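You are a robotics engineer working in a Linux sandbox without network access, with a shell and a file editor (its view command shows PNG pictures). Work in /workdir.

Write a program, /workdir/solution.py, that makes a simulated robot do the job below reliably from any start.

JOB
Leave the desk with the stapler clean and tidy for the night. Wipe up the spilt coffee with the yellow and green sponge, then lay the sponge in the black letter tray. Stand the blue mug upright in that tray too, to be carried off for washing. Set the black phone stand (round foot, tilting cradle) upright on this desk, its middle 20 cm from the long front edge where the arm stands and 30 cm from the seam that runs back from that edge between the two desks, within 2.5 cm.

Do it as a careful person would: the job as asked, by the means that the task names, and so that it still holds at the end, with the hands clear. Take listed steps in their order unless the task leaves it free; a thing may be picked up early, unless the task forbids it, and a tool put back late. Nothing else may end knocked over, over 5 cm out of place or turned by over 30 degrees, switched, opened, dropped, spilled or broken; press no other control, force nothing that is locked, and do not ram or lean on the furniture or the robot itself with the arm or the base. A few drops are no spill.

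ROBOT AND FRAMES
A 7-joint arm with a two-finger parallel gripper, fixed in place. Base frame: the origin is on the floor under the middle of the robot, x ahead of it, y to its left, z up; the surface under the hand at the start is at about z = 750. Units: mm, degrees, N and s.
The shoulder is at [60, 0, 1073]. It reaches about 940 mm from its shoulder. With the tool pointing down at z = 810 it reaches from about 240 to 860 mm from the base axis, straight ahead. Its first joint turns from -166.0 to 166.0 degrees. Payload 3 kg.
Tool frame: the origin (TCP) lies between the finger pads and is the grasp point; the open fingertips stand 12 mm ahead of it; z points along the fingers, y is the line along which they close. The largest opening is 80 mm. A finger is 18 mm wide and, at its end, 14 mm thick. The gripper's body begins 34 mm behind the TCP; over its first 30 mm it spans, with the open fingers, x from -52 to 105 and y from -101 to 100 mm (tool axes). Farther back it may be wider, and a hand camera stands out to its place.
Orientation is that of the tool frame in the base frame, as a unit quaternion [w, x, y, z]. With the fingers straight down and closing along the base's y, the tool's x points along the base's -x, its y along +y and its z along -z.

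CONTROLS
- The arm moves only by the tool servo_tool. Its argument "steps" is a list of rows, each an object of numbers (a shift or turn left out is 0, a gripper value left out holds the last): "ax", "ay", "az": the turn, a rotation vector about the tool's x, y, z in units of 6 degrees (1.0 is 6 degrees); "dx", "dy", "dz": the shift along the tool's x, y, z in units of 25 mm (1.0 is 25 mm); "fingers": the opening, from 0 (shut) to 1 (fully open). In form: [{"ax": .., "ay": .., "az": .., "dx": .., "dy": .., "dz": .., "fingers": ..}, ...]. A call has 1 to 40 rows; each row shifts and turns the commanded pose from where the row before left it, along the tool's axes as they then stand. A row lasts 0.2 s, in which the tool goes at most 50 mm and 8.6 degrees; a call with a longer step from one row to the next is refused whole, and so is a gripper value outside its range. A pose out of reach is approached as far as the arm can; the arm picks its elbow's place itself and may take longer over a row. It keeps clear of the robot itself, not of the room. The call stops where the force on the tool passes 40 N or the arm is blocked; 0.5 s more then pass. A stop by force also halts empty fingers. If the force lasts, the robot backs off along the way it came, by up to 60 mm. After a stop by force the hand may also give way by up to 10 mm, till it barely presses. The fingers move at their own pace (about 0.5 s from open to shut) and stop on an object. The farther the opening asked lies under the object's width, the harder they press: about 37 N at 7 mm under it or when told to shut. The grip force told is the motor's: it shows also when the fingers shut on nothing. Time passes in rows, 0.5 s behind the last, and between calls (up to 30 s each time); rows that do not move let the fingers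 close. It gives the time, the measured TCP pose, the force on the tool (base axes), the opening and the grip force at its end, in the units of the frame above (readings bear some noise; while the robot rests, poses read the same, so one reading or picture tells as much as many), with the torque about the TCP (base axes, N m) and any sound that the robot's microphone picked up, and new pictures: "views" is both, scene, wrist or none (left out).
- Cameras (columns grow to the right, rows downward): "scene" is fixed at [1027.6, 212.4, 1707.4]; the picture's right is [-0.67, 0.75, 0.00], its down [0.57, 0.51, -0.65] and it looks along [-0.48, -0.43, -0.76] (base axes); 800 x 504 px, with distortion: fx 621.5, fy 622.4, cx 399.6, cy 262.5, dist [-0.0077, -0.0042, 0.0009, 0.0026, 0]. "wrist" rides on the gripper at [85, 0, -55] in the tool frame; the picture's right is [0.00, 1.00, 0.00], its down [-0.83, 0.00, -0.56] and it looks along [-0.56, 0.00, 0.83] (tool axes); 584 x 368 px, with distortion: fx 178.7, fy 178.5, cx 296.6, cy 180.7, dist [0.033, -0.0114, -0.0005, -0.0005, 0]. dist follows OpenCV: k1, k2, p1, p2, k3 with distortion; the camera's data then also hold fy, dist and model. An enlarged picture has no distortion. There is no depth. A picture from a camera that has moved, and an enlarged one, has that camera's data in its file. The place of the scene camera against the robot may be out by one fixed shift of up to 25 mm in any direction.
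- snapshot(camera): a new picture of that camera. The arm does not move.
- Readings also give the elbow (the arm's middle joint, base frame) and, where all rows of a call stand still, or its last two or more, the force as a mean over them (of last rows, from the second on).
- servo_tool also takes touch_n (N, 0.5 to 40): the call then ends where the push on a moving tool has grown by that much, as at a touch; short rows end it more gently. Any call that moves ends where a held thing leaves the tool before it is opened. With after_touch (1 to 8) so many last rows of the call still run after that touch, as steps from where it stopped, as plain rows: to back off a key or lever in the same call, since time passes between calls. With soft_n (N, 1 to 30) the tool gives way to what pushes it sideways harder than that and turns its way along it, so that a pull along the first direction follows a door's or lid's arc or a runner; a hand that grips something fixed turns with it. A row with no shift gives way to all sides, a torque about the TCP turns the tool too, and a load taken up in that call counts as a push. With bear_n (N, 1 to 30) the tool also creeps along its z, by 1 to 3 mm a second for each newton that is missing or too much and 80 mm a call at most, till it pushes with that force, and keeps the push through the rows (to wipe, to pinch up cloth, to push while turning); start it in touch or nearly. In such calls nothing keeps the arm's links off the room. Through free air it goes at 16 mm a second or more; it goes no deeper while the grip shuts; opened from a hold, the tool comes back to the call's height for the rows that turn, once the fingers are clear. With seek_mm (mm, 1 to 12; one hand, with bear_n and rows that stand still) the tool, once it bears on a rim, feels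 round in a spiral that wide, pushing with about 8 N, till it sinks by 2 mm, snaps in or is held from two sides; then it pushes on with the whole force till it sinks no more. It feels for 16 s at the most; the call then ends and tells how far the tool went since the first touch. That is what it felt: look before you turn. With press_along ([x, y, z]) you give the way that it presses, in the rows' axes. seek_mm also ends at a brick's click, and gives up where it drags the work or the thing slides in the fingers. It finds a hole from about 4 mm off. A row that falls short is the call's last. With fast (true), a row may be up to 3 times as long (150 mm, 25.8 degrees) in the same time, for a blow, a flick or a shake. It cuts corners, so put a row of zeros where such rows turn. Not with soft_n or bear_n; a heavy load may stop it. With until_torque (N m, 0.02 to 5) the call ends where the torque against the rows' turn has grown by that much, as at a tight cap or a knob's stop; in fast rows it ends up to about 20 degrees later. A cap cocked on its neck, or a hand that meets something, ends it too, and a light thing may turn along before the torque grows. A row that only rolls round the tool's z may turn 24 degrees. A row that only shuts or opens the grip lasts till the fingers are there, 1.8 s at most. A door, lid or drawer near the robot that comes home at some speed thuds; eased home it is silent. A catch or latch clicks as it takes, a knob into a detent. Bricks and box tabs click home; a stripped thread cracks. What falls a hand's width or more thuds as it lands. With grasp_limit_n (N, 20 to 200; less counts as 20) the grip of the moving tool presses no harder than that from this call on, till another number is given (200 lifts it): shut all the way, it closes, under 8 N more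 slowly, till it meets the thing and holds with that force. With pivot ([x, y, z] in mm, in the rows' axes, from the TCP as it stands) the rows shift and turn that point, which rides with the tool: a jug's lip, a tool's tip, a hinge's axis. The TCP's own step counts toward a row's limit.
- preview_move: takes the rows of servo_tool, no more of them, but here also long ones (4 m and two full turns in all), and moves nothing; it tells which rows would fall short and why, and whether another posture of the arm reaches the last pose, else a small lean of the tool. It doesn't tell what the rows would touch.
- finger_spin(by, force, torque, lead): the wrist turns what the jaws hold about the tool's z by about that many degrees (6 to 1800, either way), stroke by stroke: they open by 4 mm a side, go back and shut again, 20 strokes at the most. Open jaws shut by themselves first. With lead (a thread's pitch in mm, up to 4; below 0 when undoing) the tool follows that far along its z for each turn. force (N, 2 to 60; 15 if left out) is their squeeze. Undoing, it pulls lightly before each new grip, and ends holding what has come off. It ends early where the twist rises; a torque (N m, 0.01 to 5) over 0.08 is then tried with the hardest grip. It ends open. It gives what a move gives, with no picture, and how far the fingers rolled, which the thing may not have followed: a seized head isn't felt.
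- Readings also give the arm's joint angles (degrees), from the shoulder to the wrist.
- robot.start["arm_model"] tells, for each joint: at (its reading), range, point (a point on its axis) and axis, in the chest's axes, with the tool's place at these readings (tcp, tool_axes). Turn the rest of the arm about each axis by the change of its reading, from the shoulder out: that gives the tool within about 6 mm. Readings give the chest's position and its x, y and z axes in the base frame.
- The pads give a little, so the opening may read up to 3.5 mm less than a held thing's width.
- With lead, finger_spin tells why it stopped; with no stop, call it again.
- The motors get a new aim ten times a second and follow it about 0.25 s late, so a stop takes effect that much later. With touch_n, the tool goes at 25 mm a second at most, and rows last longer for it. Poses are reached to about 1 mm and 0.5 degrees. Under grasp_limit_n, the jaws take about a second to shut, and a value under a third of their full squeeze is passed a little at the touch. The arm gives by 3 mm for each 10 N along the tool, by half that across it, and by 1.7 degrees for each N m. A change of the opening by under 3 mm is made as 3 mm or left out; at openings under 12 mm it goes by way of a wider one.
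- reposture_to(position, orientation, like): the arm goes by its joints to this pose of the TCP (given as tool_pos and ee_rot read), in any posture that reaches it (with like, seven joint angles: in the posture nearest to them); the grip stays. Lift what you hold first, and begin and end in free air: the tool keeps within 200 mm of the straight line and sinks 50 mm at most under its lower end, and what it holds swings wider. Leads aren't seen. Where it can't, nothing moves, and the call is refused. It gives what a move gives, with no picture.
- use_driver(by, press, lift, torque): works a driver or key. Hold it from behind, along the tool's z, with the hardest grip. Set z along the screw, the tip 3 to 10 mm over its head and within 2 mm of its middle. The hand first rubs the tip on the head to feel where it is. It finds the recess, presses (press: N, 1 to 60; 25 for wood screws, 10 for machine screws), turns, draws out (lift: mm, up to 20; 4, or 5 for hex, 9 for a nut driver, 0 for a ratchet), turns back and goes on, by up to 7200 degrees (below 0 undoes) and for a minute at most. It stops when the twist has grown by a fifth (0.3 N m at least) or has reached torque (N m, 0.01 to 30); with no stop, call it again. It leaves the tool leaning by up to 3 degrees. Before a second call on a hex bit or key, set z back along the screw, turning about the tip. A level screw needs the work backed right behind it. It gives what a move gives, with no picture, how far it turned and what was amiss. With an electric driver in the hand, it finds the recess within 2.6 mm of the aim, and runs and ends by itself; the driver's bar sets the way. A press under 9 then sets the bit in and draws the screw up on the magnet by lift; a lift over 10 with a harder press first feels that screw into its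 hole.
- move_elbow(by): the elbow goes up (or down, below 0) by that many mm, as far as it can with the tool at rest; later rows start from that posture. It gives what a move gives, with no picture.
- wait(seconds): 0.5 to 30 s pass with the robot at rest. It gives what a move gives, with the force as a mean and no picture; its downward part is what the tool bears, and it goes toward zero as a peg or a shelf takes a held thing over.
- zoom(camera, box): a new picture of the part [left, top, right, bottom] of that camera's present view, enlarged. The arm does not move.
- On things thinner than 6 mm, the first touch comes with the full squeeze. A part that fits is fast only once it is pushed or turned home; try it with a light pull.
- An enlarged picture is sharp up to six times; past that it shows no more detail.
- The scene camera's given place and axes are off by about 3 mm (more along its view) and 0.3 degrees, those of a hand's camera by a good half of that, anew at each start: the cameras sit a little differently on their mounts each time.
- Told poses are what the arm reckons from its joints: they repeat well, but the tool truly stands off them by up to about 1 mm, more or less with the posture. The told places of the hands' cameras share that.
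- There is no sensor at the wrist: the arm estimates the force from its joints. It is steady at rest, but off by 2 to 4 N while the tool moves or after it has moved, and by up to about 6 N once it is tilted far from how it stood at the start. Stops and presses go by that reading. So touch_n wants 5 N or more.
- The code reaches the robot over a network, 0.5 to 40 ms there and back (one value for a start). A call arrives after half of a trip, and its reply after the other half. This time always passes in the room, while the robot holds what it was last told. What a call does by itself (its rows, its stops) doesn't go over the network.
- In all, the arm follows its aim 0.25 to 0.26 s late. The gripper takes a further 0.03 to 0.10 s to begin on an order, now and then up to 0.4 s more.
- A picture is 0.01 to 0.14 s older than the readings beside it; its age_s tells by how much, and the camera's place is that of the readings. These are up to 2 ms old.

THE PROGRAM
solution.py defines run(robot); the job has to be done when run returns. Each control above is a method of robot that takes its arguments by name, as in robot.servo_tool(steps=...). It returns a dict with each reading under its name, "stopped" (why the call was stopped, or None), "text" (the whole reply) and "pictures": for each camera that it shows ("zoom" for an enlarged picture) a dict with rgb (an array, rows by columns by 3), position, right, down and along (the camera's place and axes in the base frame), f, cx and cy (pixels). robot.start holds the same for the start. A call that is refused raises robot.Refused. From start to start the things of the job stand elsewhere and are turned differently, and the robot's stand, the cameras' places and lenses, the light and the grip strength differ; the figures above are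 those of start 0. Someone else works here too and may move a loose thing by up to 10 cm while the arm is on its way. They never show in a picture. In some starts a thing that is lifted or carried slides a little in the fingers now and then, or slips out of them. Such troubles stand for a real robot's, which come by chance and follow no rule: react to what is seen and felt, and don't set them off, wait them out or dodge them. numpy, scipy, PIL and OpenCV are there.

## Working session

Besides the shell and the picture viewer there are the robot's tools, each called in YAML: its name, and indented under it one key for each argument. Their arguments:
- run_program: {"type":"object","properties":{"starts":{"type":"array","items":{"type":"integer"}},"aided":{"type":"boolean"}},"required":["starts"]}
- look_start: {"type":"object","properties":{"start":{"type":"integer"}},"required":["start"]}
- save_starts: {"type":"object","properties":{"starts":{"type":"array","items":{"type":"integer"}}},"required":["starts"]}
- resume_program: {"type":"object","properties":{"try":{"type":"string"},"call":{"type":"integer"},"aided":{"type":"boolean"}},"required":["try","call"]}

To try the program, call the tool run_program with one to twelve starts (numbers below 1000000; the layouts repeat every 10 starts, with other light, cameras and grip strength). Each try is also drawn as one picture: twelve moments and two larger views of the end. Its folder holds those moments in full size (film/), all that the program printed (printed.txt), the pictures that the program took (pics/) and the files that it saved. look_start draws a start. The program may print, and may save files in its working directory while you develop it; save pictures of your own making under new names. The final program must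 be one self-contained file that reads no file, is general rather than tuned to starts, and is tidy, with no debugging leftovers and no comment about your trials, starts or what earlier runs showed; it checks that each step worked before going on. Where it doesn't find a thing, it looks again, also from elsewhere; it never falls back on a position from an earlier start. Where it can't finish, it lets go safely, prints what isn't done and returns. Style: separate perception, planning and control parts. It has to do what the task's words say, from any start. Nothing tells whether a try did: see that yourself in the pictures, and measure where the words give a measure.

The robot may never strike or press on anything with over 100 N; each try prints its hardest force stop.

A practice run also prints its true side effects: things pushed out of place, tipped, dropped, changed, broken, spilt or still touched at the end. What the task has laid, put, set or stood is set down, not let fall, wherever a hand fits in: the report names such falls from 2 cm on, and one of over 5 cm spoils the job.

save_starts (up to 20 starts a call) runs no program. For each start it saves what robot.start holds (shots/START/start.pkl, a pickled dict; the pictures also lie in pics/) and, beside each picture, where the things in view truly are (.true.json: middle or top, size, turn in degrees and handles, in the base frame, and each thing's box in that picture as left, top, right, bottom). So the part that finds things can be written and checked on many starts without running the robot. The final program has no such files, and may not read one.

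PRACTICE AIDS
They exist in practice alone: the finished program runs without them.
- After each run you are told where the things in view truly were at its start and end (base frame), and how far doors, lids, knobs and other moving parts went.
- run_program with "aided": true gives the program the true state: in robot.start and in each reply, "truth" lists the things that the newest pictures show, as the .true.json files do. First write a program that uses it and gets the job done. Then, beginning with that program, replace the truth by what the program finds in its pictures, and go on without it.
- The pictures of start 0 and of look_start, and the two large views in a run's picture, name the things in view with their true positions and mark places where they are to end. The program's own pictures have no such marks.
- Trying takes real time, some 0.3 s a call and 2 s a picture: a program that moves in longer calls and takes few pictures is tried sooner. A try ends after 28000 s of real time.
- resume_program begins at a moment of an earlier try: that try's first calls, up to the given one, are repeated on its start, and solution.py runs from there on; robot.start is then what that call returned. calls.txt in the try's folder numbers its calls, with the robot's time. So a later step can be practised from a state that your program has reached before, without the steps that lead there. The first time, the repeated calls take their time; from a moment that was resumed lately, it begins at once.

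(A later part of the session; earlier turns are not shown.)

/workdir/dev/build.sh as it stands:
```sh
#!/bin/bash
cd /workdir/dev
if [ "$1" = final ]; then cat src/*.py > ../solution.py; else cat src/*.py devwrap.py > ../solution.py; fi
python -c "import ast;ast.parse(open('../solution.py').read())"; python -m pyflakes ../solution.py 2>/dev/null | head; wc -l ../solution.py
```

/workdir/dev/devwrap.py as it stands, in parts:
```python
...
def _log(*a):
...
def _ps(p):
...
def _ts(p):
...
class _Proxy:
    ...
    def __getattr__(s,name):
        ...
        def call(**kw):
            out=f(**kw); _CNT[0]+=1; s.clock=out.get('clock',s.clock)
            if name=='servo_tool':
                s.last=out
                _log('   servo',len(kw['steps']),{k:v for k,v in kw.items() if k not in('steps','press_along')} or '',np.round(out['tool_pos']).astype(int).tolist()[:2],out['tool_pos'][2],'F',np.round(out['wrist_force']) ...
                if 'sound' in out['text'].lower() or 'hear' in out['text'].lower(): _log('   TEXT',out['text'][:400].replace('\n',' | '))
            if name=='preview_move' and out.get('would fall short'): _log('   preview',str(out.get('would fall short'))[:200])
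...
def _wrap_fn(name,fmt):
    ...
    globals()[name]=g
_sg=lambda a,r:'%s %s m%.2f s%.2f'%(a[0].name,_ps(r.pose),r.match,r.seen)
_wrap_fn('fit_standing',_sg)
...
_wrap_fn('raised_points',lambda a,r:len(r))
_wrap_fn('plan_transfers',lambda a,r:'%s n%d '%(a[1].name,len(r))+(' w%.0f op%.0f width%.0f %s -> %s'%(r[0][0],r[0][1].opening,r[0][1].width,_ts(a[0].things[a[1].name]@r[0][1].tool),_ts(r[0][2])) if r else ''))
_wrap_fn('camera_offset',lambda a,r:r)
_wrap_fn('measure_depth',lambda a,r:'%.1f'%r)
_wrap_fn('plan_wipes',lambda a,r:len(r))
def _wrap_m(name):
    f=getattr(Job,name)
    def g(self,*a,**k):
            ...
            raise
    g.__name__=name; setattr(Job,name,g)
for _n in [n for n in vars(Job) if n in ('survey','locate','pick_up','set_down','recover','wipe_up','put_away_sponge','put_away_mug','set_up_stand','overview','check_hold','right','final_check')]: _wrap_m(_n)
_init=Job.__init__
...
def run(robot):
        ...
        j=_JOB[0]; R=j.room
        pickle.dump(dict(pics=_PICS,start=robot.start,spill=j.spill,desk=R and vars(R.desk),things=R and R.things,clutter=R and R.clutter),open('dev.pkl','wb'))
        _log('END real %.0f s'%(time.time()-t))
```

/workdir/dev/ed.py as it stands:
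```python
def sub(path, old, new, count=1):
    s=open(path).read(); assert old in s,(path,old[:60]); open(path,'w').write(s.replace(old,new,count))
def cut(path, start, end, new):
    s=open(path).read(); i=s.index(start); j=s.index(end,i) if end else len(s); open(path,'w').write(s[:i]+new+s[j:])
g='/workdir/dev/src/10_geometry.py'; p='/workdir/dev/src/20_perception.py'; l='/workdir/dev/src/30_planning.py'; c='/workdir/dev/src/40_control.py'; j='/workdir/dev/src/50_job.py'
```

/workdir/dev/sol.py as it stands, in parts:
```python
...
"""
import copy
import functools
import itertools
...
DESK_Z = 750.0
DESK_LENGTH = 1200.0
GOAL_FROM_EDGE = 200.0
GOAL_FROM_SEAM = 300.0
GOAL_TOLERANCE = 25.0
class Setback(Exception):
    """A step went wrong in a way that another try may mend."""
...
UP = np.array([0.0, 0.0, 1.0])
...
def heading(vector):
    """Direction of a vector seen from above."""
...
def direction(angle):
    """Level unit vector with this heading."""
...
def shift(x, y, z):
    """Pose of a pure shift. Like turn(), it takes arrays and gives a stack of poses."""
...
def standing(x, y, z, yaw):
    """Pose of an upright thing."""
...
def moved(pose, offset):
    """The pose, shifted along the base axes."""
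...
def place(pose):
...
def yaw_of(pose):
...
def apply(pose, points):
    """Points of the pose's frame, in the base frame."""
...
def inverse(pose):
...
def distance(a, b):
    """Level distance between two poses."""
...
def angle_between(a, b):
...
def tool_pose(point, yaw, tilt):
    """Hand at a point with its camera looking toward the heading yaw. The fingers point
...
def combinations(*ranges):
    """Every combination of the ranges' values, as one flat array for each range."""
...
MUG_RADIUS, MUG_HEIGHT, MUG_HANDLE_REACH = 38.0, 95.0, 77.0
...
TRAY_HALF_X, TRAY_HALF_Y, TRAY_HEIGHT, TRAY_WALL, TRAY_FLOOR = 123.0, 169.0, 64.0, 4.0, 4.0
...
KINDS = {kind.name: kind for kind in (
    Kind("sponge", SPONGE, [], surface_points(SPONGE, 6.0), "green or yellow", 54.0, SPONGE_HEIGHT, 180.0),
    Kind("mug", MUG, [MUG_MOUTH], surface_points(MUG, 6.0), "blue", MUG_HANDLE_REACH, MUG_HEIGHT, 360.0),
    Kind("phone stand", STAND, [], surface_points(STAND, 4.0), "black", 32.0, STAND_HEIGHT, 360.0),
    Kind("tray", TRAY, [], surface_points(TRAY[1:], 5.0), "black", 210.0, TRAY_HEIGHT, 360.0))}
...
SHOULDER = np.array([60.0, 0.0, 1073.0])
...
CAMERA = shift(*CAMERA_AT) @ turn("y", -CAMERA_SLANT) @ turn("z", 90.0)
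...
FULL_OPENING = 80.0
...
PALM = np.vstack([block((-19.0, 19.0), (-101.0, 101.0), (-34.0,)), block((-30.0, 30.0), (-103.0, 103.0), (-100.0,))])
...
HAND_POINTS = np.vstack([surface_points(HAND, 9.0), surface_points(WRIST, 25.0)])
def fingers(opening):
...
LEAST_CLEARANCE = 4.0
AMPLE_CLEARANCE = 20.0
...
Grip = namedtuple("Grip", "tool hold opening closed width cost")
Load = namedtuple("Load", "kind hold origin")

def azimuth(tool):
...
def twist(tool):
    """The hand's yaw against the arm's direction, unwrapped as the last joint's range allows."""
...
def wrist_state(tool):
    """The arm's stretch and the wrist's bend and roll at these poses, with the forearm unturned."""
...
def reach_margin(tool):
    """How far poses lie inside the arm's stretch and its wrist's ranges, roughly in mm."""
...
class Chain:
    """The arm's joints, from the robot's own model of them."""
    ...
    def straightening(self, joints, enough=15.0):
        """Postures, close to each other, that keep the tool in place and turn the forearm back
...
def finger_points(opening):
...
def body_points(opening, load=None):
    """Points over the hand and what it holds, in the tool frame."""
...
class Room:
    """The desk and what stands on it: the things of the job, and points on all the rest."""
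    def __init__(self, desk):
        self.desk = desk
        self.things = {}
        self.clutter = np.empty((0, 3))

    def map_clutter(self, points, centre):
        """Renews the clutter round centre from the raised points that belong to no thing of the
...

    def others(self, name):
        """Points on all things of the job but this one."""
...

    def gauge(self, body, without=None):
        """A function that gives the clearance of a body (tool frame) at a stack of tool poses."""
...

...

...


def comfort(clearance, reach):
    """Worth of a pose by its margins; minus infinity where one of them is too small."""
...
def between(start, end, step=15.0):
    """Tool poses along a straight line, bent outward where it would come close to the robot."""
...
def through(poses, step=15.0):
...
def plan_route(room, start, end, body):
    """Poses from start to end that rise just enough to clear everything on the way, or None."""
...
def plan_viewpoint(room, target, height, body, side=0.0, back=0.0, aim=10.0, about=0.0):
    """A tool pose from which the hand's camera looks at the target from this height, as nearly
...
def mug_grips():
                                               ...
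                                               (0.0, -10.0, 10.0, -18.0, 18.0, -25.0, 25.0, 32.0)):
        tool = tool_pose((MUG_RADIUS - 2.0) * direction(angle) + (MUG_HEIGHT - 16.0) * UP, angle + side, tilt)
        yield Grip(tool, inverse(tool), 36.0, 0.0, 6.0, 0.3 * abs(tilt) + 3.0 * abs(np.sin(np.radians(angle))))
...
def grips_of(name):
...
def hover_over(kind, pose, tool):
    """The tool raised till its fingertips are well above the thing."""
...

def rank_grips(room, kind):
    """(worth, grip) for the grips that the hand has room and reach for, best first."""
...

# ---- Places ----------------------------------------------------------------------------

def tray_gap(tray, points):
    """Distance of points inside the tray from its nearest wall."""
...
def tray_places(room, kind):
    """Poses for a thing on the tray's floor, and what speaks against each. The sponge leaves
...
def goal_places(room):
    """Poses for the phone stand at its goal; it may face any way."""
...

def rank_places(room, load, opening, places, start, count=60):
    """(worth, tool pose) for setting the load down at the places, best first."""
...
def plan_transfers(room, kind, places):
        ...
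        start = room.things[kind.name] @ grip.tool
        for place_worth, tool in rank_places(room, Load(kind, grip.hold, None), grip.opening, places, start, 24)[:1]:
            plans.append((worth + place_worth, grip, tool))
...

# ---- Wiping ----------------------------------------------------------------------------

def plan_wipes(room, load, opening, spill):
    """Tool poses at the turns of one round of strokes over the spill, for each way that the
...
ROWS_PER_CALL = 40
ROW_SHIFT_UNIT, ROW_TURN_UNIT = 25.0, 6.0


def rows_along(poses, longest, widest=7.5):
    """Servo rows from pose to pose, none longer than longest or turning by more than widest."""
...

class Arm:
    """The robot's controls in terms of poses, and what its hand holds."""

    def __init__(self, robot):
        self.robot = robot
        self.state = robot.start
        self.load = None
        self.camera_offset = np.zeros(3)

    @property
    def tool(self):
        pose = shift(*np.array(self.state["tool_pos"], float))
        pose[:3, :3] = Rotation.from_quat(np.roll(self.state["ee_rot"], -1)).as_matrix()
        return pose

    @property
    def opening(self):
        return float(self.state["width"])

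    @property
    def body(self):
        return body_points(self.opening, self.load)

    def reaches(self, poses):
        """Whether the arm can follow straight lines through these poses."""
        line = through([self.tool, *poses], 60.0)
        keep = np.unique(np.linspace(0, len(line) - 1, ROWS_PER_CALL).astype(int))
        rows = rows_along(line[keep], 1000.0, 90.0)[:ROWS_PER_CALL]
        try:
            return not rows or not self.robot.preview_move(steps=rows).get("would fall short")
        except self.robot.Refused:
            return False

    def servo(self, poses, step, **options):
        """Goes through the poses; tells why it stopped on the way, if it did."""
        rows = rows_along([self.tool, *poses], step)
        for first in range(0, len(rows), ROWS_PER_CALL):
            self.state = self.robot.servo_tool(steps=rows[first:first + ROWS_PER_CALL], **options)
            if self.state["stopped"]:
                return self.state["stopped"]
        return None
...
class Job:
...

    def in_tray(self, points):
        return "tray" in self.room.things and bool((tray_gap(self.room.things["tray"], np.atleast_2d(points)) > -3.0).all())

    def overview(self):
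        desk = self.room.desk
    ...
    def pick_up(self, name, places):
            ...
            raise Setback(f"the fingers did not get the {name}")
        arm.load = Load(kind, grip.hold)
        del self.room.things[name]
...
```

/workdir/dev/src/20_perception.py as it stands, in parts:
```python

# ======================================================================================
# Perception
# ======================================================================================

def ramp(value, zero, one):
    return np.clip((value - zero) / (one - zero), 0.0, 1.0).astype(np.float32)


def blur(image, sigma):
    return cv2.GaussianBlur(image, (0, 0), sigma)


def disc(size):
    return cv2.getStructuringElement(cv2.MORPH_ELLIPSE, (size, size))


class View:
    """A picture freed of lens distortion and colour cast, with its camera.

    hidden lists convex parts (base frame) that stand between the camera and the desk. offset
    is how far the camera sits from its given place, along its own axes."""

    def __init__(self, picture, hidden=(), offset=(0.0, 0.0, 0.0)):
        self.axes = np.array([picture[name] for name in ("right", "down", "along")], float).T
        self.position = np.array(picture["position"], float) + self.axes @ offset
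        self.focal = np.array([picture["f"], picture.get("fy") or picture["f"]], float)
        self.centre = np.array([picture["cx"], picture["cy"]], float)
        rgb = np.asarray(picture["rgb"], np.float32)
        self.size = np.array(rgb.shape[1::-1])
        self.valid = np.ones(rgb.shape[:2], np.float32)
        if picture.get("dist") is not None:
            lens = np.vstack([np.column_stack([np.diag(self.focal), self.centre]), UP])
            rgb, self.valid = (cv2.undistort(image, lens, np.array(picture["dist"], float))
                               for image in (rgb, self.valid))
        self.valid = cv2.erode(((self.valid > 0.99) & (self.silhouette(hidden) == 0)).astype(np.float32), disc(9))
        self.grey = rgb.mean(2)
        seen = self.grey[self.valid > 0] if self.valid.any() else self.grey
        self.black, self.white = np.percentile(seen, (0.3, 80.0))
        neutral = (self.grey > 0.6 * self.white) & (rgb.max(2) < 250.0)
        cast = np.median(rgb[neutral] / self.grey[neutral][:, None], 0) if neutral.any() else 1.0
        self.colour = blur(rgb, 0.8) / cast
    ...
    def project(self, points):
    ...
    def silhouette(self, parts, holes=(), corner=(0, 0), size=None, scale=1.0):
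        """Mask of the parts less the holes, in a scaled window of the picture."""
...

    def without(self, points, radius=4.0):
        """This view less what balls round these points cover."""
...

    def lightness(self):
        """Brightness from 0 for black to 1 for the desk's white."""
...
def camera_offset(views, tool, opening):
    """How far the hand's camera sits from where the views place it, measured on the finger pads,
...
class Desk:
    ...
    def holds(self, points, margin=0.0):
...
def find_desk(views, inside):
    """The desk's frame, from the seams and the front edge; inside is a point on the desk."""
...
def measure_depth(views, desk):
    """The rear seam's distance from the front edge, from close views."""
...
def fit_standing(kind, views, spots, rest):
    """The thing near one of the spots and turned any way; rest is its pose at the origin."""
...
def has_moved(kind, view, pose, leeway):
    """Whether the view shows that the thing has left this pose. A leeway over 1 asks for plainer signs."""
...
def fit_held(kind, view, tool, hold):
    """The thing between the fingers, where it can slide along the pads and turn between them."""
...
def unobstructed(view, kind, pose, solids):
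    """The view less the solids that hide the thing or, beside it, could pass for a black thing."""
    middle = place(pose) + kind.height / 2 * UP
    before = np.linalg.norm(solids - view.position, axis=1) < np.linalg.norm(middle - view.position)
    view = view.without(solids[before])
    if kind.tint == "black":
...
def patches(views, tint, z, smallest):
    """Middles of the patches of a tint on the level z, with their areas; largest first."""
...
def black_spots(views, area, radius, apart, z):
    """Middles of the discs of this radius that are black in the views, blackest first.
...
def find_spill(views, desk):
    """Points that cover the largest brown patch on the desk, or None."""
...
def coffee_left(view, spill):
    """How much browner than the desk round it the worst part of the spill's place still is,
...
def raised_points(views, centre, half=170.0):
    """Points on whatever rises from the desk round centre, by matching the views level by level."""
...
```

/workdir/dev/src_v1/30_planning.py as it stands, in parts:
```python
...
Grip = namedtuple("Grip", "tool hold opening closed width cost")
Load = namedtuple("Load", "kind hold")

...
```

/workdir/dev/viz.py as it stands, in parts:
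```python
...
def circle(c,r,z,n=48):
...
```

```bash
cd /workdir/dev && python - <<'E'
from ed import *
cut(p,'    def without(self','    def lightness','''    def without(self, points=(), parts=(), radius=4.0):
        """This view less what the convex parts cover, and balls round the points."""
        view = copy.copy(self)
        view.valid, view._evidence = self.valid * (1 - cv2.dilate(self.silhouette(parts), disc(9))), {}
        points = np.reshape(points, (-1, 3))
        depths = (points - self.position) @ self.axes[:, 2]
        pixels, sizes = self.project(points), radius * self.focal[0] / np.maximum(depths, radius)
        shown = (depths > 0.0) & (np.abs(pixels - self.size / 2) < self.size / 2 + sizes[:, None]).all(1)
        for (x, y), size in zip(pixels[shown], sizes[shown]):
            cv2.circle(view.valid, (int(x), int(y)), int(size) + 1, 0.0, -1)
        return view

    def nearer(self, points, than):
        """Which of the points are nearer to the camera than another point."""
        return np.linalg.norm(points - self.position, axis=1) < np.linalg.norm(than - self.position)

''')
sub(p,'''    middle = place(pose) + kind.height / 2 * UP
    before = np.linalg.norm(solids - view.position, axis=1) < np.linalg.norm(middle - view.position)
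''','''    before = view.nearer(solids, place(pose) + kind.height / 2 * UP)
''')
sub(l,'Load = namedtuple("Load", "kind hold origin")','Load = namedtuple("Load", "kind hold")')
sub(l,'Load(kind, grip.hold, None)','Load(kind, grip.hold)')
sub(l,'''    def gauge(self''','''    def parts_of_others(self, name):
        return [apply(pose, part) for other, pose in self.things.items() if other != name for part in KINDS[other].parts]

    def gauge(self''')
sub(l,'''        self.things = {}
''','''        self.things = {}
        self.spill = None
''')
sub(l,'''def rank_places(''','''def spare_places(room):
    """Poses on the open desk, well away from the tray, the spill and the phone stand's goal."""
    u, v, yaw = combinations(np.arange(80.0, 421.0, 40.0), np.arange(80.0, DESK_LENGTH - 80.0, 40.0), np.arange(0.0, 360.0, 30.0))
    points = room.desk.point(u, v)
    taken = np.array([room.spill.mean(0), room.desk.point(GOAL_FROM_EDGE, GOAL_FROM_SEAM)])
    free = (cKDTree(taken).query(points)[0] > 130.0) & (tray_gap(room.things["tray"], points) < -150.0)
    return standing(*points[free].T, yaw[free]), np.zeros(free.sum())


def rank_places(''')
cut(l,'def rank_grips','# ---- Places','''def rank_grips(room, kind, failed):
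    """(worth, grip) for the grips that the hand has room and reach for, best first. Grips like
    those that have failed count for less."""
    pose, grips, own = room.things[kind.name], grips_of(kind.name), cKDTree(kind.points)
    tools = pose @ np.array([grip.tool for grip in grips])
    reach = np.minimum(reach_margin(tools), reach_margin(hover_over(kind, pose, tools)))
    gauges = {opening: room.gauge(body_points(opening), kind.name) for opening in {grip.opening for grip in grips}}
    ranked = [(float(comfort(gauges[grip.opening](tool), margin)) - grip.cost
               - 12.0 * sum(angle_between(grip.tool, other.tool) < 10.0 for other in failed), grip)
              for grip, tool, margin in zip(grips, tools, reach) if margin >= 0.0]
    for worth, grip in sorted(ranked, key=lambda entry: -entry[0]):
        if worth > -np.inf and own.query(apply(grip.tool, HAND_POINTS))[0].min() > LEAST_CLEARANCE:
            yield worth, grip


''')
cut(l,'def rank_places','# ---- Wiping','''def plan_release(room, load, opening, places, start, count=40):
    """The worth and the tool pose of the best of the places for setting the load down, or None."""
    poses, cost = places
    tools = poses @ inverse(load.hold)
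    reach = np.minimum(reach_margin(tools), reach_margin(moved(tools, 90.0 * UP)))
    cost = cost + 0.03 * np.abs(twist(tools) - twist(start)) + 0.02 * distance(tools, start)
    order = np.argsort(cost - comfort(AMPLE_CLEARANCE, reach))[:(reach >= 0.0).sum()]
    clearance = room.gauge(body_points(opening, load), load.kind.name)
    ranked = []
    for batch in (order[i:i + count] for i in range(0, min(len(order), 12 * count), count)):
        gaps = clearance(tools[batch])
        ranked += zip(comfort(gaps, reach[batch]) - cost[batch], tools[batch])
        if gaps.max() > 12.0:
            break
    for worth, tool in sorted(ranked, key=lambda entry: -entry[0])[:count]:
        if worth > -np.inf and reach_margin(between(moved(start, 60.0 * UP), moved(tool, 60.0 * UP), 40.0)).min() > -5.0:
            return worth, tool
    return None


def plan_grasp(room, kind, places, failed):
    """The best grip for taking a thing to one of the places, or None."""
    plans = []
    for worth, grip in rank_grips(room, kind, failed):
        if len(plans) >= 16 or (len(plans) >= 5 and max(total for total, _ in plans) > worth + 45.0):
            break
        start = room.things[kind.name] @ grip.tool
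        release = plan_release(room, Load(kind, grip.hold), grip.opening, places, start)
        if release:
            plans.append((worth + release[0] - 0.02 * abs(twist(start) - 45.0), grip))
    return max(plans, key=lambda plan: plan[0])[1] if plans else None


''')
cut(l,'def plan_wipes',None,'''def plan_wipe(room, load, opening):
    """Tool poses at the turns of one round of strokes over the spill, or None."""
    clearance = room.gauge(body_points(opening, load), "sponge")
    plans = []
    for yaw, overrun in zip(*combinations(np.arange(0.0, 360.0, 15.0), (25.0, 10.0, -10.0))):
        frame = standing(*room.spill.mean(0), yaw)
        local = apply(inverse(frame), room.spill)
        low, high = local.min(0), local.max(0)
        inset = min(16.0, (high[1] - low[1]) / 2)
        lanes = np.linspace(low[1] + inset, high[1] - inset, int((high[1] - low[1] - 2 * inset) / 22.0) + 2)
        ends = (low[0] - overrun, high[0] + overrun, low[0] - overrun)
        x, y = np.array([(end, lane) for lane in lanes for end in ends]).T
        tools = frame @ shift(x, y, 0.0) @ inverse(load.hold)
        reach = reach_margin(tools).min()
        if reach >= 0.0 and room.desk.holds(place(tools), 20.0).all():
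            worth = comfort(clearance(through(tools, 30.0)).min(), reach)
            plans.append((worth + 0.3 * overrun - 0.02 * abs(twist(tools[0]) - 45.0) - len(lanes), tools))
    worth, tools = max(plans, key=lambda plan: plan[0], default=(-np.inf, None))
    return tools if worth > -np.inf else None
''')
sub(l,'''tool = tool_pose((MUG_RADIUS - 2.0) * direction(angle) + (MUG_HEIGHT - 16.0) * UP, angle + side, tilt)''','''height = MUG_HEIGHT - 22.0 + 0.25 * abs(tilt)
        tool = tool_pose((MUG_RADIUS - 2.0) * direction(angle) + height * UP, angle + side, tilt)''')

cut(c,'class Arm:',None,'''class Arm:
    """The robot's controls in terms of poses, and what its hand holds."""

    def __init__(self, robot):
        self.robot = robot
        self.state = robot.start
        self.chain = Chain(robot.start["arm_model"])
        self.load = None
        self.camera_offset = np.zeros(3)

    @property
    def tool(self):
        pose = shift(*np.array(self.state["tool_pos"], float))
        pose[:3, :3] = Rotation.from_quat(np.roll(self.state["ee_rot"], -1)).as_matrix()
        return pose

    @property
    def opening(self):
        return float(self.state["width"])

    @property
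    def body(self):
        return body_points(self.opening, self.load)

    @property
    def is_gripping(self):
        return self.opening > 2.5 and self.state["finger_force"] > 4.0

    def call(self, control, **arguments):
        try:
            return getattr(self.robot, control)(**arguments)
        except self.robot.Refused as refusal:
            raise Setback(f"the robot refused a call: {refusal}") from refusal

    def servo(self, poses, step, **options):
        """Goes through the poses; tells why it stopped on the way, if it did."""
        rows = rows_along([self.tool, *poses], step)
        for first in range(0, len(rows), ROWS_PER_CALL):
            self.state = self.call("servo_tool", steps=rows[first:first + ROWS_PER_CALL], **options)
            if self.load and not self.is_gripping:
                raise Setback(f"the {self.load.kind.name} has slipped out of the fingers")
            if self.state["stopped"]:
                return self.state["stopped"]
        return None

    def follow(self, poses, step=35.0):
        """Goes through the poses, and makes sure that it has arrived."""
        stopped = self.servo(poses, step)
        if not stopped and self.misses(poses[-1], 2.5, 1.0):
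            stopped = self.servo(poses[-1:], 10.0)
        if stopped or self.misses(poses[-1], 6.0, 3.0):
            raise Setback(stopped or "the arm fell short of its aim")

    def misses(self, pose, length, angle):
        return np.linalg.norm(place(self.tool) - place(pose)) > length or angle_between(self.tool, pose) > angle

    def sweep(self, route):
        """Follows a route through free air. Where the wrist is nearly straight, the servo would
        wind up the forearm, so there it goes by stages and unwinds it between them."""
        stages = 1 + len(route) // 7 if wrist_state(route)[1].min() < 30.0 else 1
        for stage in np.array_split(route, stages):
            if stages > 1:
                self.unwind()
            self.follow(stage)

    def unwind(self):
        joints = np.array(self.state["joint angles"], float)
        if abs(joints[4]) > 42.0:
            pose = {"position": list(self.state["tool_pos"]), "orientation": list(self.state["ee_rot"])}
            for posture in self.chain.straightening(joints):
                self.state = self.call("reposture_to", like=posture.tolist(), **pose)

    def rise(self, z, step=12.0):
        self.follow([moved(self.tool, max(z - place(self.tool)[2], 0.0) * UP)], step)

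    def feel_down(self, pose, force=5.0):
        """Sinks slowly toward a pose; tells whether it touched something first. The force reading
        wanders, so a touch well short of the pose counts only if it comes twice at one height."""
        for _ in range(4):
            if not self.servo([pose], 3.0, touch_n=force):
                return False
            touch = self.tool
            if place(touch)[2] - place(pose)[2] < SURE_TOUCH:
                return True
            self.servo([moved(touch, 4.0 * UP)], 4.0)
            if self.servo([moved(touch, -5.0 * UP)], 2.0, touch_n=force):
                return True
        return True

    def set_fingers(self, opening):
        self.state = self.call("servo_tool", steps=[{"fingers": opening / FULL_OPENING}])

    def view(self, picture):
        hand = [apply(self.tool, part) for part in [PALM] + fingers(self.opening)]
        return View(picture, hand, self.camera_offset)

    def look(self):
        """The hand camera's whole view."""
        return self.view(self.call("snapshot", camera="wrist")["pictures"]["wrist"])

    def look_closer(self, target, width):
        """An enlargement of the hand camera's view that shows this width round the target."""
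        lens = self.robot.start["pictures"]["wrist"]
        whole = np.array(np.shape(lens["rgb"])[1::-1])
        x, y, depth = apply(inverse(self.tool @ CAMERA), target[None])[0]
        size = whole * np.clip(width * lens["f"] / depth / whole[1], 0.25, 0.9)
        corner = np.clip(np.array([x, y]) * lens["f"] / depth + (lens["cx"], lens["cy"]) - size / 2, 0.0, whole - size)
        box = [int(value) for value in (*corner, *(corner + size))]
        return self.view(self.call("zoom", camera="wrist", box=box)["pictures"]["zoom"])

    def look_from_room(self):
        return View(self.call("snapshot", camera="scene")["pictures"]["scene"])
''')
sub(c,'ROW_SHIFT_UNIT, ROW_TURN_UNIT = 25.0, 6.0\n','ROW_SHIFT_UNIT, ROW_TURN_UNIT = 25.0, 6.0\nSURE_TOUCH = 16.0\n')
open(j,'w').write('''

# ======================================================================================
# The job
# ======================================================================================

TRIES = 6
CARRY_HEIGHT = 32.0
WIPE_PRESS = 2.0
WIPE_ROUNDS = 4
CLEAN_BROWNNESS = 0.05

# How a thing is looked at: the camera's height, the width shown, the camera's offsets (side,
# back), the match that settles it and the least match that counts.
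Inspection = namedtuple("Inspection", "height width offsets sure fair")
INSPECTIONS = {
    "sponge": Inspection(280.0, 300.0, [(0.0, 30.0)], 0.8, 0.72),
    "mug": Inspection(300.0, 300.0, [(-80.0, 110.0), (80.0, 110.0)], 0.75, 0.66),
    "tray": Inspection(420.0, 600.0, [(0.0, 60.0)], 0.76, 0.68),
    "phone stand": Inspection(280.0, 280.0, [(-60.0, 70.0), (60.0, 70.0), (60.0, 190.0), (-60.0, 190.0)], 0.82, 0.74)}

Step = namedtuple("Step", "name do holds")


class Scout:
    """Moves the hand about, and keeps the model of the room true to what its camera sees."""

    def __init__(self, arm):
        self.arm = arm
        self.room = None
        self.doubted = set()
        self.leeway = dict.fromkeys(KINDS, 1.0)

    def travel(self, end):
        route = plan_route(self.room, self.arm.tool, end, self.arm.body)
        if route is None:
            raise Setback("there is no free way")
        self.arm.sweep(route[1:] if self.arm.load else np.concatenate([route[1:-1:2], route[-2:]]))

    def move_to_view(self, target, height, **offsets):
        viewpoint = plan_viewpoint(self.room, target, height, self.arm.body, **offsets)
        if viewpoint is None:
            raise Setback("there is no place to look from")
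        self.travel(viewpoint)

    def move_high_up(self, facing):
        facing = np.clip(facing, -150.0, 150.0)
        viewpoint = tool_pose(SHOULDER + 400.0 * direction(facing) + 110.0 * UP, facing, -13.0)
        if self.room:
            self.travel(viewpoint)
        else:
            self.arm.rise(1120.0, 35.0)
            self.arm.sweep(between(self.arm.tool, viewpoint, 35.0)[1:])

    def view_from_high_up(self, facing):
        self.move_high_up(facing)
        return self.arm.look()

    def overview(self):
        return [self.view_from_high_up(heading(self.room.desk.point(300.0, v) - SHOULDER)) for v in (300.0, 600.0, 950.0)]

    def find_landmark(self):
        """A point on the right desk, which is the one that bears the sponge and the mug."""
        facing = azimuth(self.arm.tool)
        for swing in (None, 0.0, -45.0, 45.0, -90.0, 90.0):
            view = self.arm.look_from_room() if swing is None else self.view_from_high_up(facing + swing)
            landmarks = [point for name in ("sponge", "mug")
                         for point in patches([view], KINDS[name].tint, DESK_Z + 30.0, 1500.0)[:1]
                         if np.linalg.norm(point - SHOULDER) < 1100.0]
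            if landmarks:
                return np.mean(landmarks, 0)
        raise Setback("neither the sponge nor the mug is to be seen")

    def survey(self):
        """Finds the desk and all that stands on it."""
        self.room = None
        self.arm.set_fingers(FULL_OPENING)
        inside, views = self.find_landmark(), []
        for swing in (35.0, 5.0, -25.0, 65.0, -55.0):
            views.append(self.view_from_high_up(heading(inside - SHOULDER) + swing))
            offset = camera_offset(views, self.arm.tool, self.arm.opening) if len(views) >= 3 else None
            if offset is not None:
                self.arm.camera_offset = self.arm.camera_offset + offset
                for view in views:
                    view.position = view.position + view.axes @ offset
                break
        desk = find_desk(views, inside)
        if desk is None:
            raise Setback("the desk's edge and seam are not to be seen")
        self.room = Room(desk)
        for name in ("tray", "sponge", "mug", "phone stand"):
            self.locate(name, views)
        self.locate_spill(views)

    def locate_spill(self, views):
        spill = find_spill(views, self.room.desk)
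        if spill is not None:
            close_views = []
            for side in (-60.0, 60.0):
                self.move_to_view(spill.mean(0), 280.0, side=side, back=30.0)
                close_views.append(self.arm.look())
            spill = find_spill(close_views, self.room.desk)
        if spill is None:
            raise Setback("the spill is not to be seen")
        self.room.spill = spill

    def isolate(self, view, kind, spot):
        """The view less the other things that could hide this one, or pass for it."""
        if kind.tint == "black":
            return view.without(parts=self.room.parts_of_others(kind.name))
        others = self.room.others(kind.name)
        return view.without(others[view.nearer(others, spot)])

    def likely_spots(self, kind, views, near=None):
        """Where the views show something of the thing's colour and size on the desk."""
        def area(points):
            on_desk = self.room.desk.holds(points, -30.0 if kind.tint != "black" else 5.0)
            return on_desk & (near is None or np.linalg.norm((points - near)[..., :2], axis=-1) < 140.0)

        if kind.tint != "black":
            return [spot for spot in patches(views, kind.tint, DESK_Z + kind.height / 2, 600.0) if area(spot)][:3]
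        views = [self.isolate(view, kind, near) for view in views]
        if kind.name == "tray":
            return black_spots(views, area, 110.0, 200.0, DESK_Z + 20.0)
        return black_spots(views, area, 22.0, 110.0 if near is None else 20.0, DESK_Z + 8.0)

    def inspect(self, kind, spot):
        """Looks closely round a spot. Gives the best sighting of the thing there, if any, and the views."""
        inspection, target, views = INSPECTIONS[kind.name], np.array([spot[0], spot[1], DESK_Z + 20.0]), []
        for side, back in inspection.offsets:
            self.move_to_view(target, inspection.height, side=side, back=back)
            views.append(self.arm.look_closer(target - 25.0 * self.room.desk.inward, inspection.width))
        spots = self.likely_spots(kind, views, target)
        if not spots:
            return None, views
        level = DESK_Z + TRAY_FLOOR * (kind.name != "tray" and self.room.in_tray(spots[0]))
        sighting = fit_standing(kind, [self.isolate(view, kind, spots[0]) for view in views], spots, shift(0.0, 0.0, level))
        return sighting if sighting.seen > 0.55 and sighting.match > inspection.fair else None, views

    def locate(self, name, views=None):
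        """Finds a thing where it was last seen, or else wherever the desk shows its like."""
        kind, room, found = KINDS[name], self.room, []

        def spots():
            if name in room.things:
                yield place(room.things[name])
            yield from self.likely_spots(kind, views or self.overview())[:4]

        for spot in spots():
            sighting, close_views = self.inspect(kind, spot)
            if sighting and np.linalg.norm((place(sighting.pose) - spot)[:2]) > 60.0:
                sighting, close_views = self.inspect(kind, place(sighting.pose))
            if sighting:
                found.append((sighting, close_views))
                if sighting.match > INSPECTIONS[name].sure:
                    break
        if not found:
            raise Setback(f"the {name} is not to be found")
        sighting, close_views = max(found, key=lambda entry: entry[0].match)
        if name in self.doubted and distance(sighting.pose, room.things[name]) < 6.0:
            self.leeway[name] *= 2.5
        self.doubted.discard(name)
        room.things[name] = sighting.pose
        if name == "phone stand":
            room.desk.depth = measure_depth(close_views, room.desk)
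            bare_views = [view.without(parts=room.parts_of_others(None)) for view in close_views]
            room.map_clutter(raised_points(bare_views, place(sighting.pose)), place(sighting.pose))
        return sighting.pose

    def past_load(self, view):
        load = self.arm.load
        return view.without(apply(self.arm.tool @ load.hold, load.kind.points), radius=7.0) if load else view

    def check_surroundings(self, view):
        """Makes sure that the things near the hand still are where they were seen."""
        view = self.past_load(view)
        for name, pose in self.room.things.items():
            kind, away = KINDS[name], distance(pose, self.arm.tool) - KINDS[name].radius
            if away < 150.0:
                clear_view = unobstructed(view, kind, pose, np.vstack([self.room.clutter, self.room.others(name)]))
                if has_moved(kind, clear_view, pose, self.leeway[name] * max(1.0, away / 40.0)):
                    self.doubted.add(name)
        if self.doubted:
            raise Setback(f"the {' and the '.join(sorted(self.doubted))} may have been moved")


class Job:
    """The steps of the job, the checks on them, and the handling that they share."""

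    def __init__(self, robot):
        self.arm = Arm(robot)
        self.scout = Scout(self.arm)
        self.failed_grips = {name: [] for name in KINDS}

    @property
    def room(self):
        return self.scout.room

    # ---- Handling ----------------------------------------------------------------------

    def places_for(self, kind):
        return goal_places(self.room) if kind.name == "phone stand" else tray_places(self.room, kind)

    def pick_up(self, name):
        """Takes a thing in such a grip that it can be set down where it belongs."""
        kind, arm, scout = KINDS[name], self.arm, self.scout
        for other in sorted(scout.doubted - {name} | ({"tray"} if name == "mug" else set())):
            scout.locate(other)
        pose = scout.locate(name)
        grip = plan_grasp(self.room, kind, self.places_for(kind), self.failed_grips[name])
        if grip is None:
            raise Setback(f"there is no way to take the {name}")
        grasp = pose @ grip.tool
        self.failed_grips[name].append(grip)
        arm.set_fingers(grip.opening)
        scout.travel(hover_over(kind, pose, grasp))
        scout.check_surroundings(arm.look())
        if arm.feel_down(grasp, 7.0) and arm.misses(grasp, 4.0, 3.0):
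            raise Setback(f"the hand met something on its way down to the {name}")
        scout.check_surroundings(arm.look())
        arm.set_fingers(grip.closed)
        if abs(arm.opening - grip.width) > 5.0 or not arm.is_gripping:
            arm.set_fingers(grip.opening)
            raise Setback(f"the fingers did not get the {name}")
        self.failed_grips[name].pop()
        arm.load = Load(kind, grip.hold)
        del self.room.things[name]
        arm.rise(place(grasp)[2] + CARRY_HEIGHT, 8.0)
        self.update_hold(arm.look())

    def update_hold(self, view):
        """Measures how a rigid thing now sits between the fingers; tells whether it has slid."""
        arm, (kind, hold) = self.arm, self.arm.load
        if kind.name == "sponge":
            return False
        pose = arm.tool @ hold
        solids = np.vstack([self.room.clutter, self.room.others(kind.name)])
        sighting = fit_held(kind, unobstructed(view, kind, pose, solids), arm.tool, hold)
        slid = np.linalg.norm(place(sighting.pose) - place(pose)) > 5.0 or angle_between(sighting.pose, pose) > 5.0
        if slid and sighting.match > 0.8 and sighting.seen > 0.5 and sighting.gain > 0.04:
            arm.load = Load(kind, inverse(arm.tool) @ sighting.pose)
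            return True
        return False

    def set_down(self, places, watchful=True):
        """Carries the load to the best of the places, lowers it till it stands, and lets go."""
        arm, kind = self.arm, self.arm.load.kind
        for _ in range(3):
            plan = plan_release(self.room, arm.load, self.opening_to_let_go(), places, arm.tool)
            if plan is None:
                raise Setback(f"there is no place for the {kind.name}")
            release = plan[1]
            in_tray = self.room.in_tray(place(release @ arm.load.hold))
            self.scout.travel(moved(release, (TRAY_HEIGHT + 20.0 if in_tray else CARRY_HEIGHT) * UP))
            view = arm.look()
            if not self.update_hold(view):
                break
        if watchful:
            self.scout.check_surroundings(view)
        if not arm.feel_down(moved(release, -10.0 * UP)):
            raise Setback(f"the {kind.name} found nothing to stand on")
        if place(arm.tool)[2] - place(release)[2] > 20.0:
            self.scout.doubted.add("tray")
            raise Setback(f"the {kind.name} met something on its way down")
        self.let_go()

    def opening_to_let_go(self):
        return FULL_OPENING if self.arm.load.kind.name == "sponge" else min(self.arm.opening + 30.0, FULL_OPENING)

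    def let_go(self):
        arm, kind = self.arm, self.arm.load.kind
        pose = arm.tool @ arm.load.hold
        level = DESK_Z + TRAY_FLOOR * self.room.in_tray(place(pose))
        arm.set_fingers(self.opening_to_let_go())
        arm.load = None
        self.room.things[kind.name] = standing(*place(pose)[:2], level, yaw_of(pose))
        arm.rise(level + kind.height + 45.0)

    def free_hand(self):
        """After a setback: sets down what the hand still holds, and lifts the hand clear."""
        arm = self.arm
        if arm.load and arm.is_gripping:
            try:
                arm.rise(place(arm.tool)[2] + 15.0)
                self.set_down(spare_places(self.room), watchful=False)
            except Setback:
                if arm.load and arm.is_gripping:
                    arm.feel_down(moved(arm.tool, (DESK_Z - place(arm.tool)[2]) * UP))
        if arm.load:
            self.let_go()
        arm.rise(DESK_Z + 140.0)

    # ---- The steps and their checks ----------------------------------------------------

    def wipe_up(self):
        arm = self.arm
        self.pick_up("sponge")
        strokes = plan_wipe(self.room, arm.load, arm.opening)
        if strokes is None:
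            raise Setback("there is no room to wipe")
        self.scout.travel(moved(strokes[0], CARRY_HEIGHT * UP))
        arm.unwind()
        self.scout.check_surroundings(arm.look())
        for _ in range(WIPE_ROUNDS):
            if not arm.feel_down(moved(strokes[0], -10.0 * UP)):
                raise Setback("the sponge did not meet the desk")
            pressed = moved(strokes, (place(arm.tool)[2] - WIPE_PRESS - place(strokes[0])[2]) * UP)
            if apply(pressed[0], finger_points(round(arm.opening)))[:, 2].min() < DESK_Z + 2.5:
                raise Setback("the sponge has slid up between the fingers")
            arm.follow(pressed, 16.0)
            arm.rise(place(arm.tool)[2] + 12.0)
            strokes = strokes[::-1]

    def desk_is_clean(self):
        spill = self.room.spill
        self.scout.move_to_view(spill.mean(0), 185.0, back=20.0, aim=24.0)
        brownness, seen = coffee_left(self.scout.past_load(self.arm.look()), spill)
        return brownness < CLEAN_BROWNNESS and seen > 0.8

    def put_away(self, name):
        if not self.arm.load:
            self.pick_up(name)
        self.set_down(self.places_for(KINDS[name]))

    def is_in_tray(self, name):
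        if self.arm.load:
            return False
        self.scout.locate("tray")
        return self.room.in_tray(apply(self.scout.locate(name), KINDS[name].points))

    def stand_is_in_place(self):
        goal = self.room.desk.point(GOAL_FROM_EDGE, GOAL_FROM_SEAM)
        return np.linalg.norm(place(self.scout.locate("phone stand")) - goal) < GOAL_TOLERANCE / 2

    def steps(self):
        steps = [Step("wipe up the coffee", self.wipe_up, self.desk_is_clean)]
        steps += [Step(f"put the {name} in the tray", functools.partial(self.put_away, name),
                       functools.partial(self.is_in_tray, name)) for name in ("sponge", "mug")]
        return steps + [Step("set the phone stand at its place", functools.partial(self.put_away, "phone stand"),
                             self.stand_is_in_place)]

    def attempt(self, step, done=False):
        """Does a step, unless it is done, till its check passes; tells whether that came about."""
        for _ in range(TRIES):
            try:
                if not done:
                    step.do()
                if step.holds():
                    return True
                raise Setback("its check failed")
            except Setback as setback:
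                print(f"Setback in trying to {step.name}: {setback}.")
                done = False
                with contextlib.suppress(Setback):
                    self.free_hand()
        return False

    def carry_out(self):
        """Does the job and then checks it all once more; gives the names of the steps left undone."""
        steps = self.steps()
        if not self.attempt(Step("survey the desk", self.scout.survey, lambda: True)):
            return [step.name for step in steps]
        done = [self.attempt(step) for step in steps]
        done = [worked and self.attempt(step, done=True) for step, worked in zip(steps, done)]
        with contextlib.suppress(Setback):
            self.free_hand()
            self.scout.move_high_up(azimuth(self.arm.tool))
        return [step.name for step, worked in zip(steps, done) if not worked]


def run(robot):
    undone = Job(robot).carry_out()
    print("Not done: " + "; ".join(undone) + "." if undone else "The desk is clean and tidy.")
''')
sub(g,'import copy\n','import contextlib\nimport copy\n')
sub(l,'''    def others(self''','''    def in_tray(self, points):
        return "tray" in self.things and bool((tray_gap(self.things["tray"], np.atleast_2d(points)) > -3.0).all())

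    def others(self''')
s=open('devwrap.py').read()
s=s.replace("if name=='servo_tool':","if name=='reposture_to': _log('   REPOSTURE',np.round(kw['like']).astype(int).tolist(),np.round(out['joint angles']).astype(int).tolist(),out['stopped'] or '')\n            if name=='servo_tool':")
s=s.replace("'%s %s m%.2f s%.2f'%(a[0].name,_ps(r.pose),r.match,r.seen)","'%s %s m%.2f s%.2f g%.2f'%(a[0].name,_ps(r.pose),r.match,r.seen,r.gain)")
i=s.index("_wrap_fn('plan_transfers'"); k=s.index('\n',i)
s=s[:i]+"_wrap_fn('plan_grasp',lambda a,r:a[1].name+(' op%.0f width%.0f %s clear %.0f reach %.0f'%(r.opening,r.width,_ts(a[0].things[a[1].name]@r.tool),a[0].gauge(body_points(r.opening),a[1].name)(a[0].things[a[1].name]@r.tool),reach_margin(a[0].things[a[1].name]@r.tool)) if r else ' NONE'))"+s[k:]
s=s.replace("_wrap_fn('plan_wipes',lambda a,r:len(r))","_wrap_fn('plan_wipe',lambda a,r:None if r is None else (len(r),_ts(r[0])))")
s=s.replace("def _wrap_m(name):\n    f=getattr(Job,name)","def _wrap_m(C,name):\n    f=getattr(C,name)").replace("setattr(Job,name,g)","setattr(C,name,g)")
i=s.index("for _n in [n for"); k=s.index('\n',i)
s=s[:i]+"for _C in (Job,Scout):\n    for _n in [n for n in vars(_C) if n in ('survey','locate','pick_up','set_down','free_hand','wipe_up','overview','desk_is_clean','is_in_tray','stand_is_in_place','let_go','right')]: _wrap_m(_C,_n)"+s[k:]
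s=s.replace("spill=j.spill","spill=R and R.spill")
s=s.replace("(out['stopped'] or '')[:70]","(out['stopped'] or '').replace('the force on the tool changed by as much as was asked','TOUCH')[:110]")
open('devwrap.py','w').write(s)
E
./build.sh
```

```text
1629 ../solution.py
```

run_program:
  starts: [104,106]
  aided: true

```text
start 104: the program ran to its end; ended at 314 s after 180 calls; force stops 0; side effects: none; picture: runs/017_start104/film.png
truly, at the start (base frame, mm): sponge middle [353.0, -289.0, 766.0]; letter tray top [504.0, -770.0, 754.0], turned 85.0 degrees; mug middle [553.0, -523.0, 797.0], turned 36.0 degrees; phone stand middle [764.0, -214.0, 760.0], turned -155.0 degrees; front right desk top [490.0, -450.0, 750.0], turned -90.0 degrees
truly, at the end (base frame, mm): sponge middle [509.0, -723.0, 770.0]; letter tray top [504.0, -770.0, 754.0], turned 85.0 degrees; mug middle [423.0, -745.0, 801.0], turned -65.0 degrees; phone stand middle [398.0, -147.0, 760.0], turned -130.0 degrees; front right desk top [490.0, -450.0, 750.0], turned -90.0 degrees; phone stand cradle middle [403.0, -148.0, 787.0], turned to 0.2 degrees (shut 0.0, open 50.0)
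truly, parts that move: stapler arm turns from 0 (shut) to 7 (open) degrees: 0 at the start, 0 to 0 on the way, 0 at the end; staple magazine turns from 0 (shut) to 6 (open) degrees: -0 at the start, -0 to -0 on the way, -0 at the end; phone stand cradle turns from 0 (shut) to 50 (open) degrees: 0 at the start, 0 to 0.2 on the way, 0.2 at the end; clamp jaw slides from 0 (shut) to 32 (open) mm: -0 at the start, -0 to -0 on the way, -0 at the end; ball head camera plate turns from 0 (shut) to 120 (open) degrees: -0 at the start, -0 to 0.9 on the way, 0.9 at the end; ball head thumb screw turns from 0 (shut) to 180 (open) degrees: 0 at the start, 0 to 0 on the way, 0 at the end; front right office chair backrest turns from 0 (shut) to 2 (open) degrees: -0 at the start, -0 to -0 on the way, -0 at the end; front right office chair seat turns from 0 (shut) to 12 (open) degrees: -0 at the start, -0 to -0 on the way, -0 at the end
The desk is clean and tidy.

start 106: the program ran to its end; ended at 323 s after 176 calls; force stops 0; side effects: none; picture: runs/017_start106/film.png
truly, at the start (base frame, mm): sponge middle [202.0, 611.0, 766.0]; letter tray top [737.0, 490.0, 754.0], turned 103.0 degrees; mug middle [388.0, 786.0, 797.0], turned 70.0 degrees; phone stand middle [210.0, 865.0, 761.0], turned 15.0 degrees; front right desk top [450.0, 590.0, 750.0], turned 0.0 degrees; front right office chair backrest middle [453.0, 125.0, 623.0], turned to -0.0 degrees (shut 0.0, open 2.0); letter tray middle [737.0, 490.0, 782.0], turned 103.0 degrees
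truly, at the end (base frame, mm): sponge middle [707.0, 483.0, 770.0]; letter tray top [737.0, 490.0, 754.0], turned 103.0 degrees; mug middle [636.0, 524.0, 801.0], turned 45.0 degrees; phone stand middle [149.0, 500.0, 760.0], turned 60.0 degrees; front right desk top [450.0, 590.0, 750.0], turned 0.0 degrees; phone stand cradle middle [144.0, 500.0, 787.0], turned to 0.0 degrees (shut 0.0, open 50.0)
truly, parts that move: front right office chair backrest turns from 0 (shut) to 2 (open) degrees: -0 at the start, -0 to -0 on the way, -0 at the end; stapler arm turns from 0 (shut) to 7 (open) degrees: 0 at the start, 0 to 0 on the way, 0 at the end; staple magazine turns from 0 (shut) to 6 (open) degrees: -0 at the start, -0 to -0 on the way, -0 at the end; phone stand cradle turns from 0 (shut) to 50 (open) degrees: -0 at the start, -0 to -0 on the way, 0 at the end; ball head camera plate turns from 0 (shut) to 120 (open) degrees: 0 at the start, 0 to 0.9 on the way, 0.9 at the end; clamp jaw slides from 0 (shut) to 32 (open) mm: -0 at the start, -0 to -0 on the way, -0 at the end; ball head thumb screw turns from 0 (shut) to 180 (open) degrees: 0 at the start, 0 to 0 on the way, 0 at the end
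The desk is clean and tidy.
```

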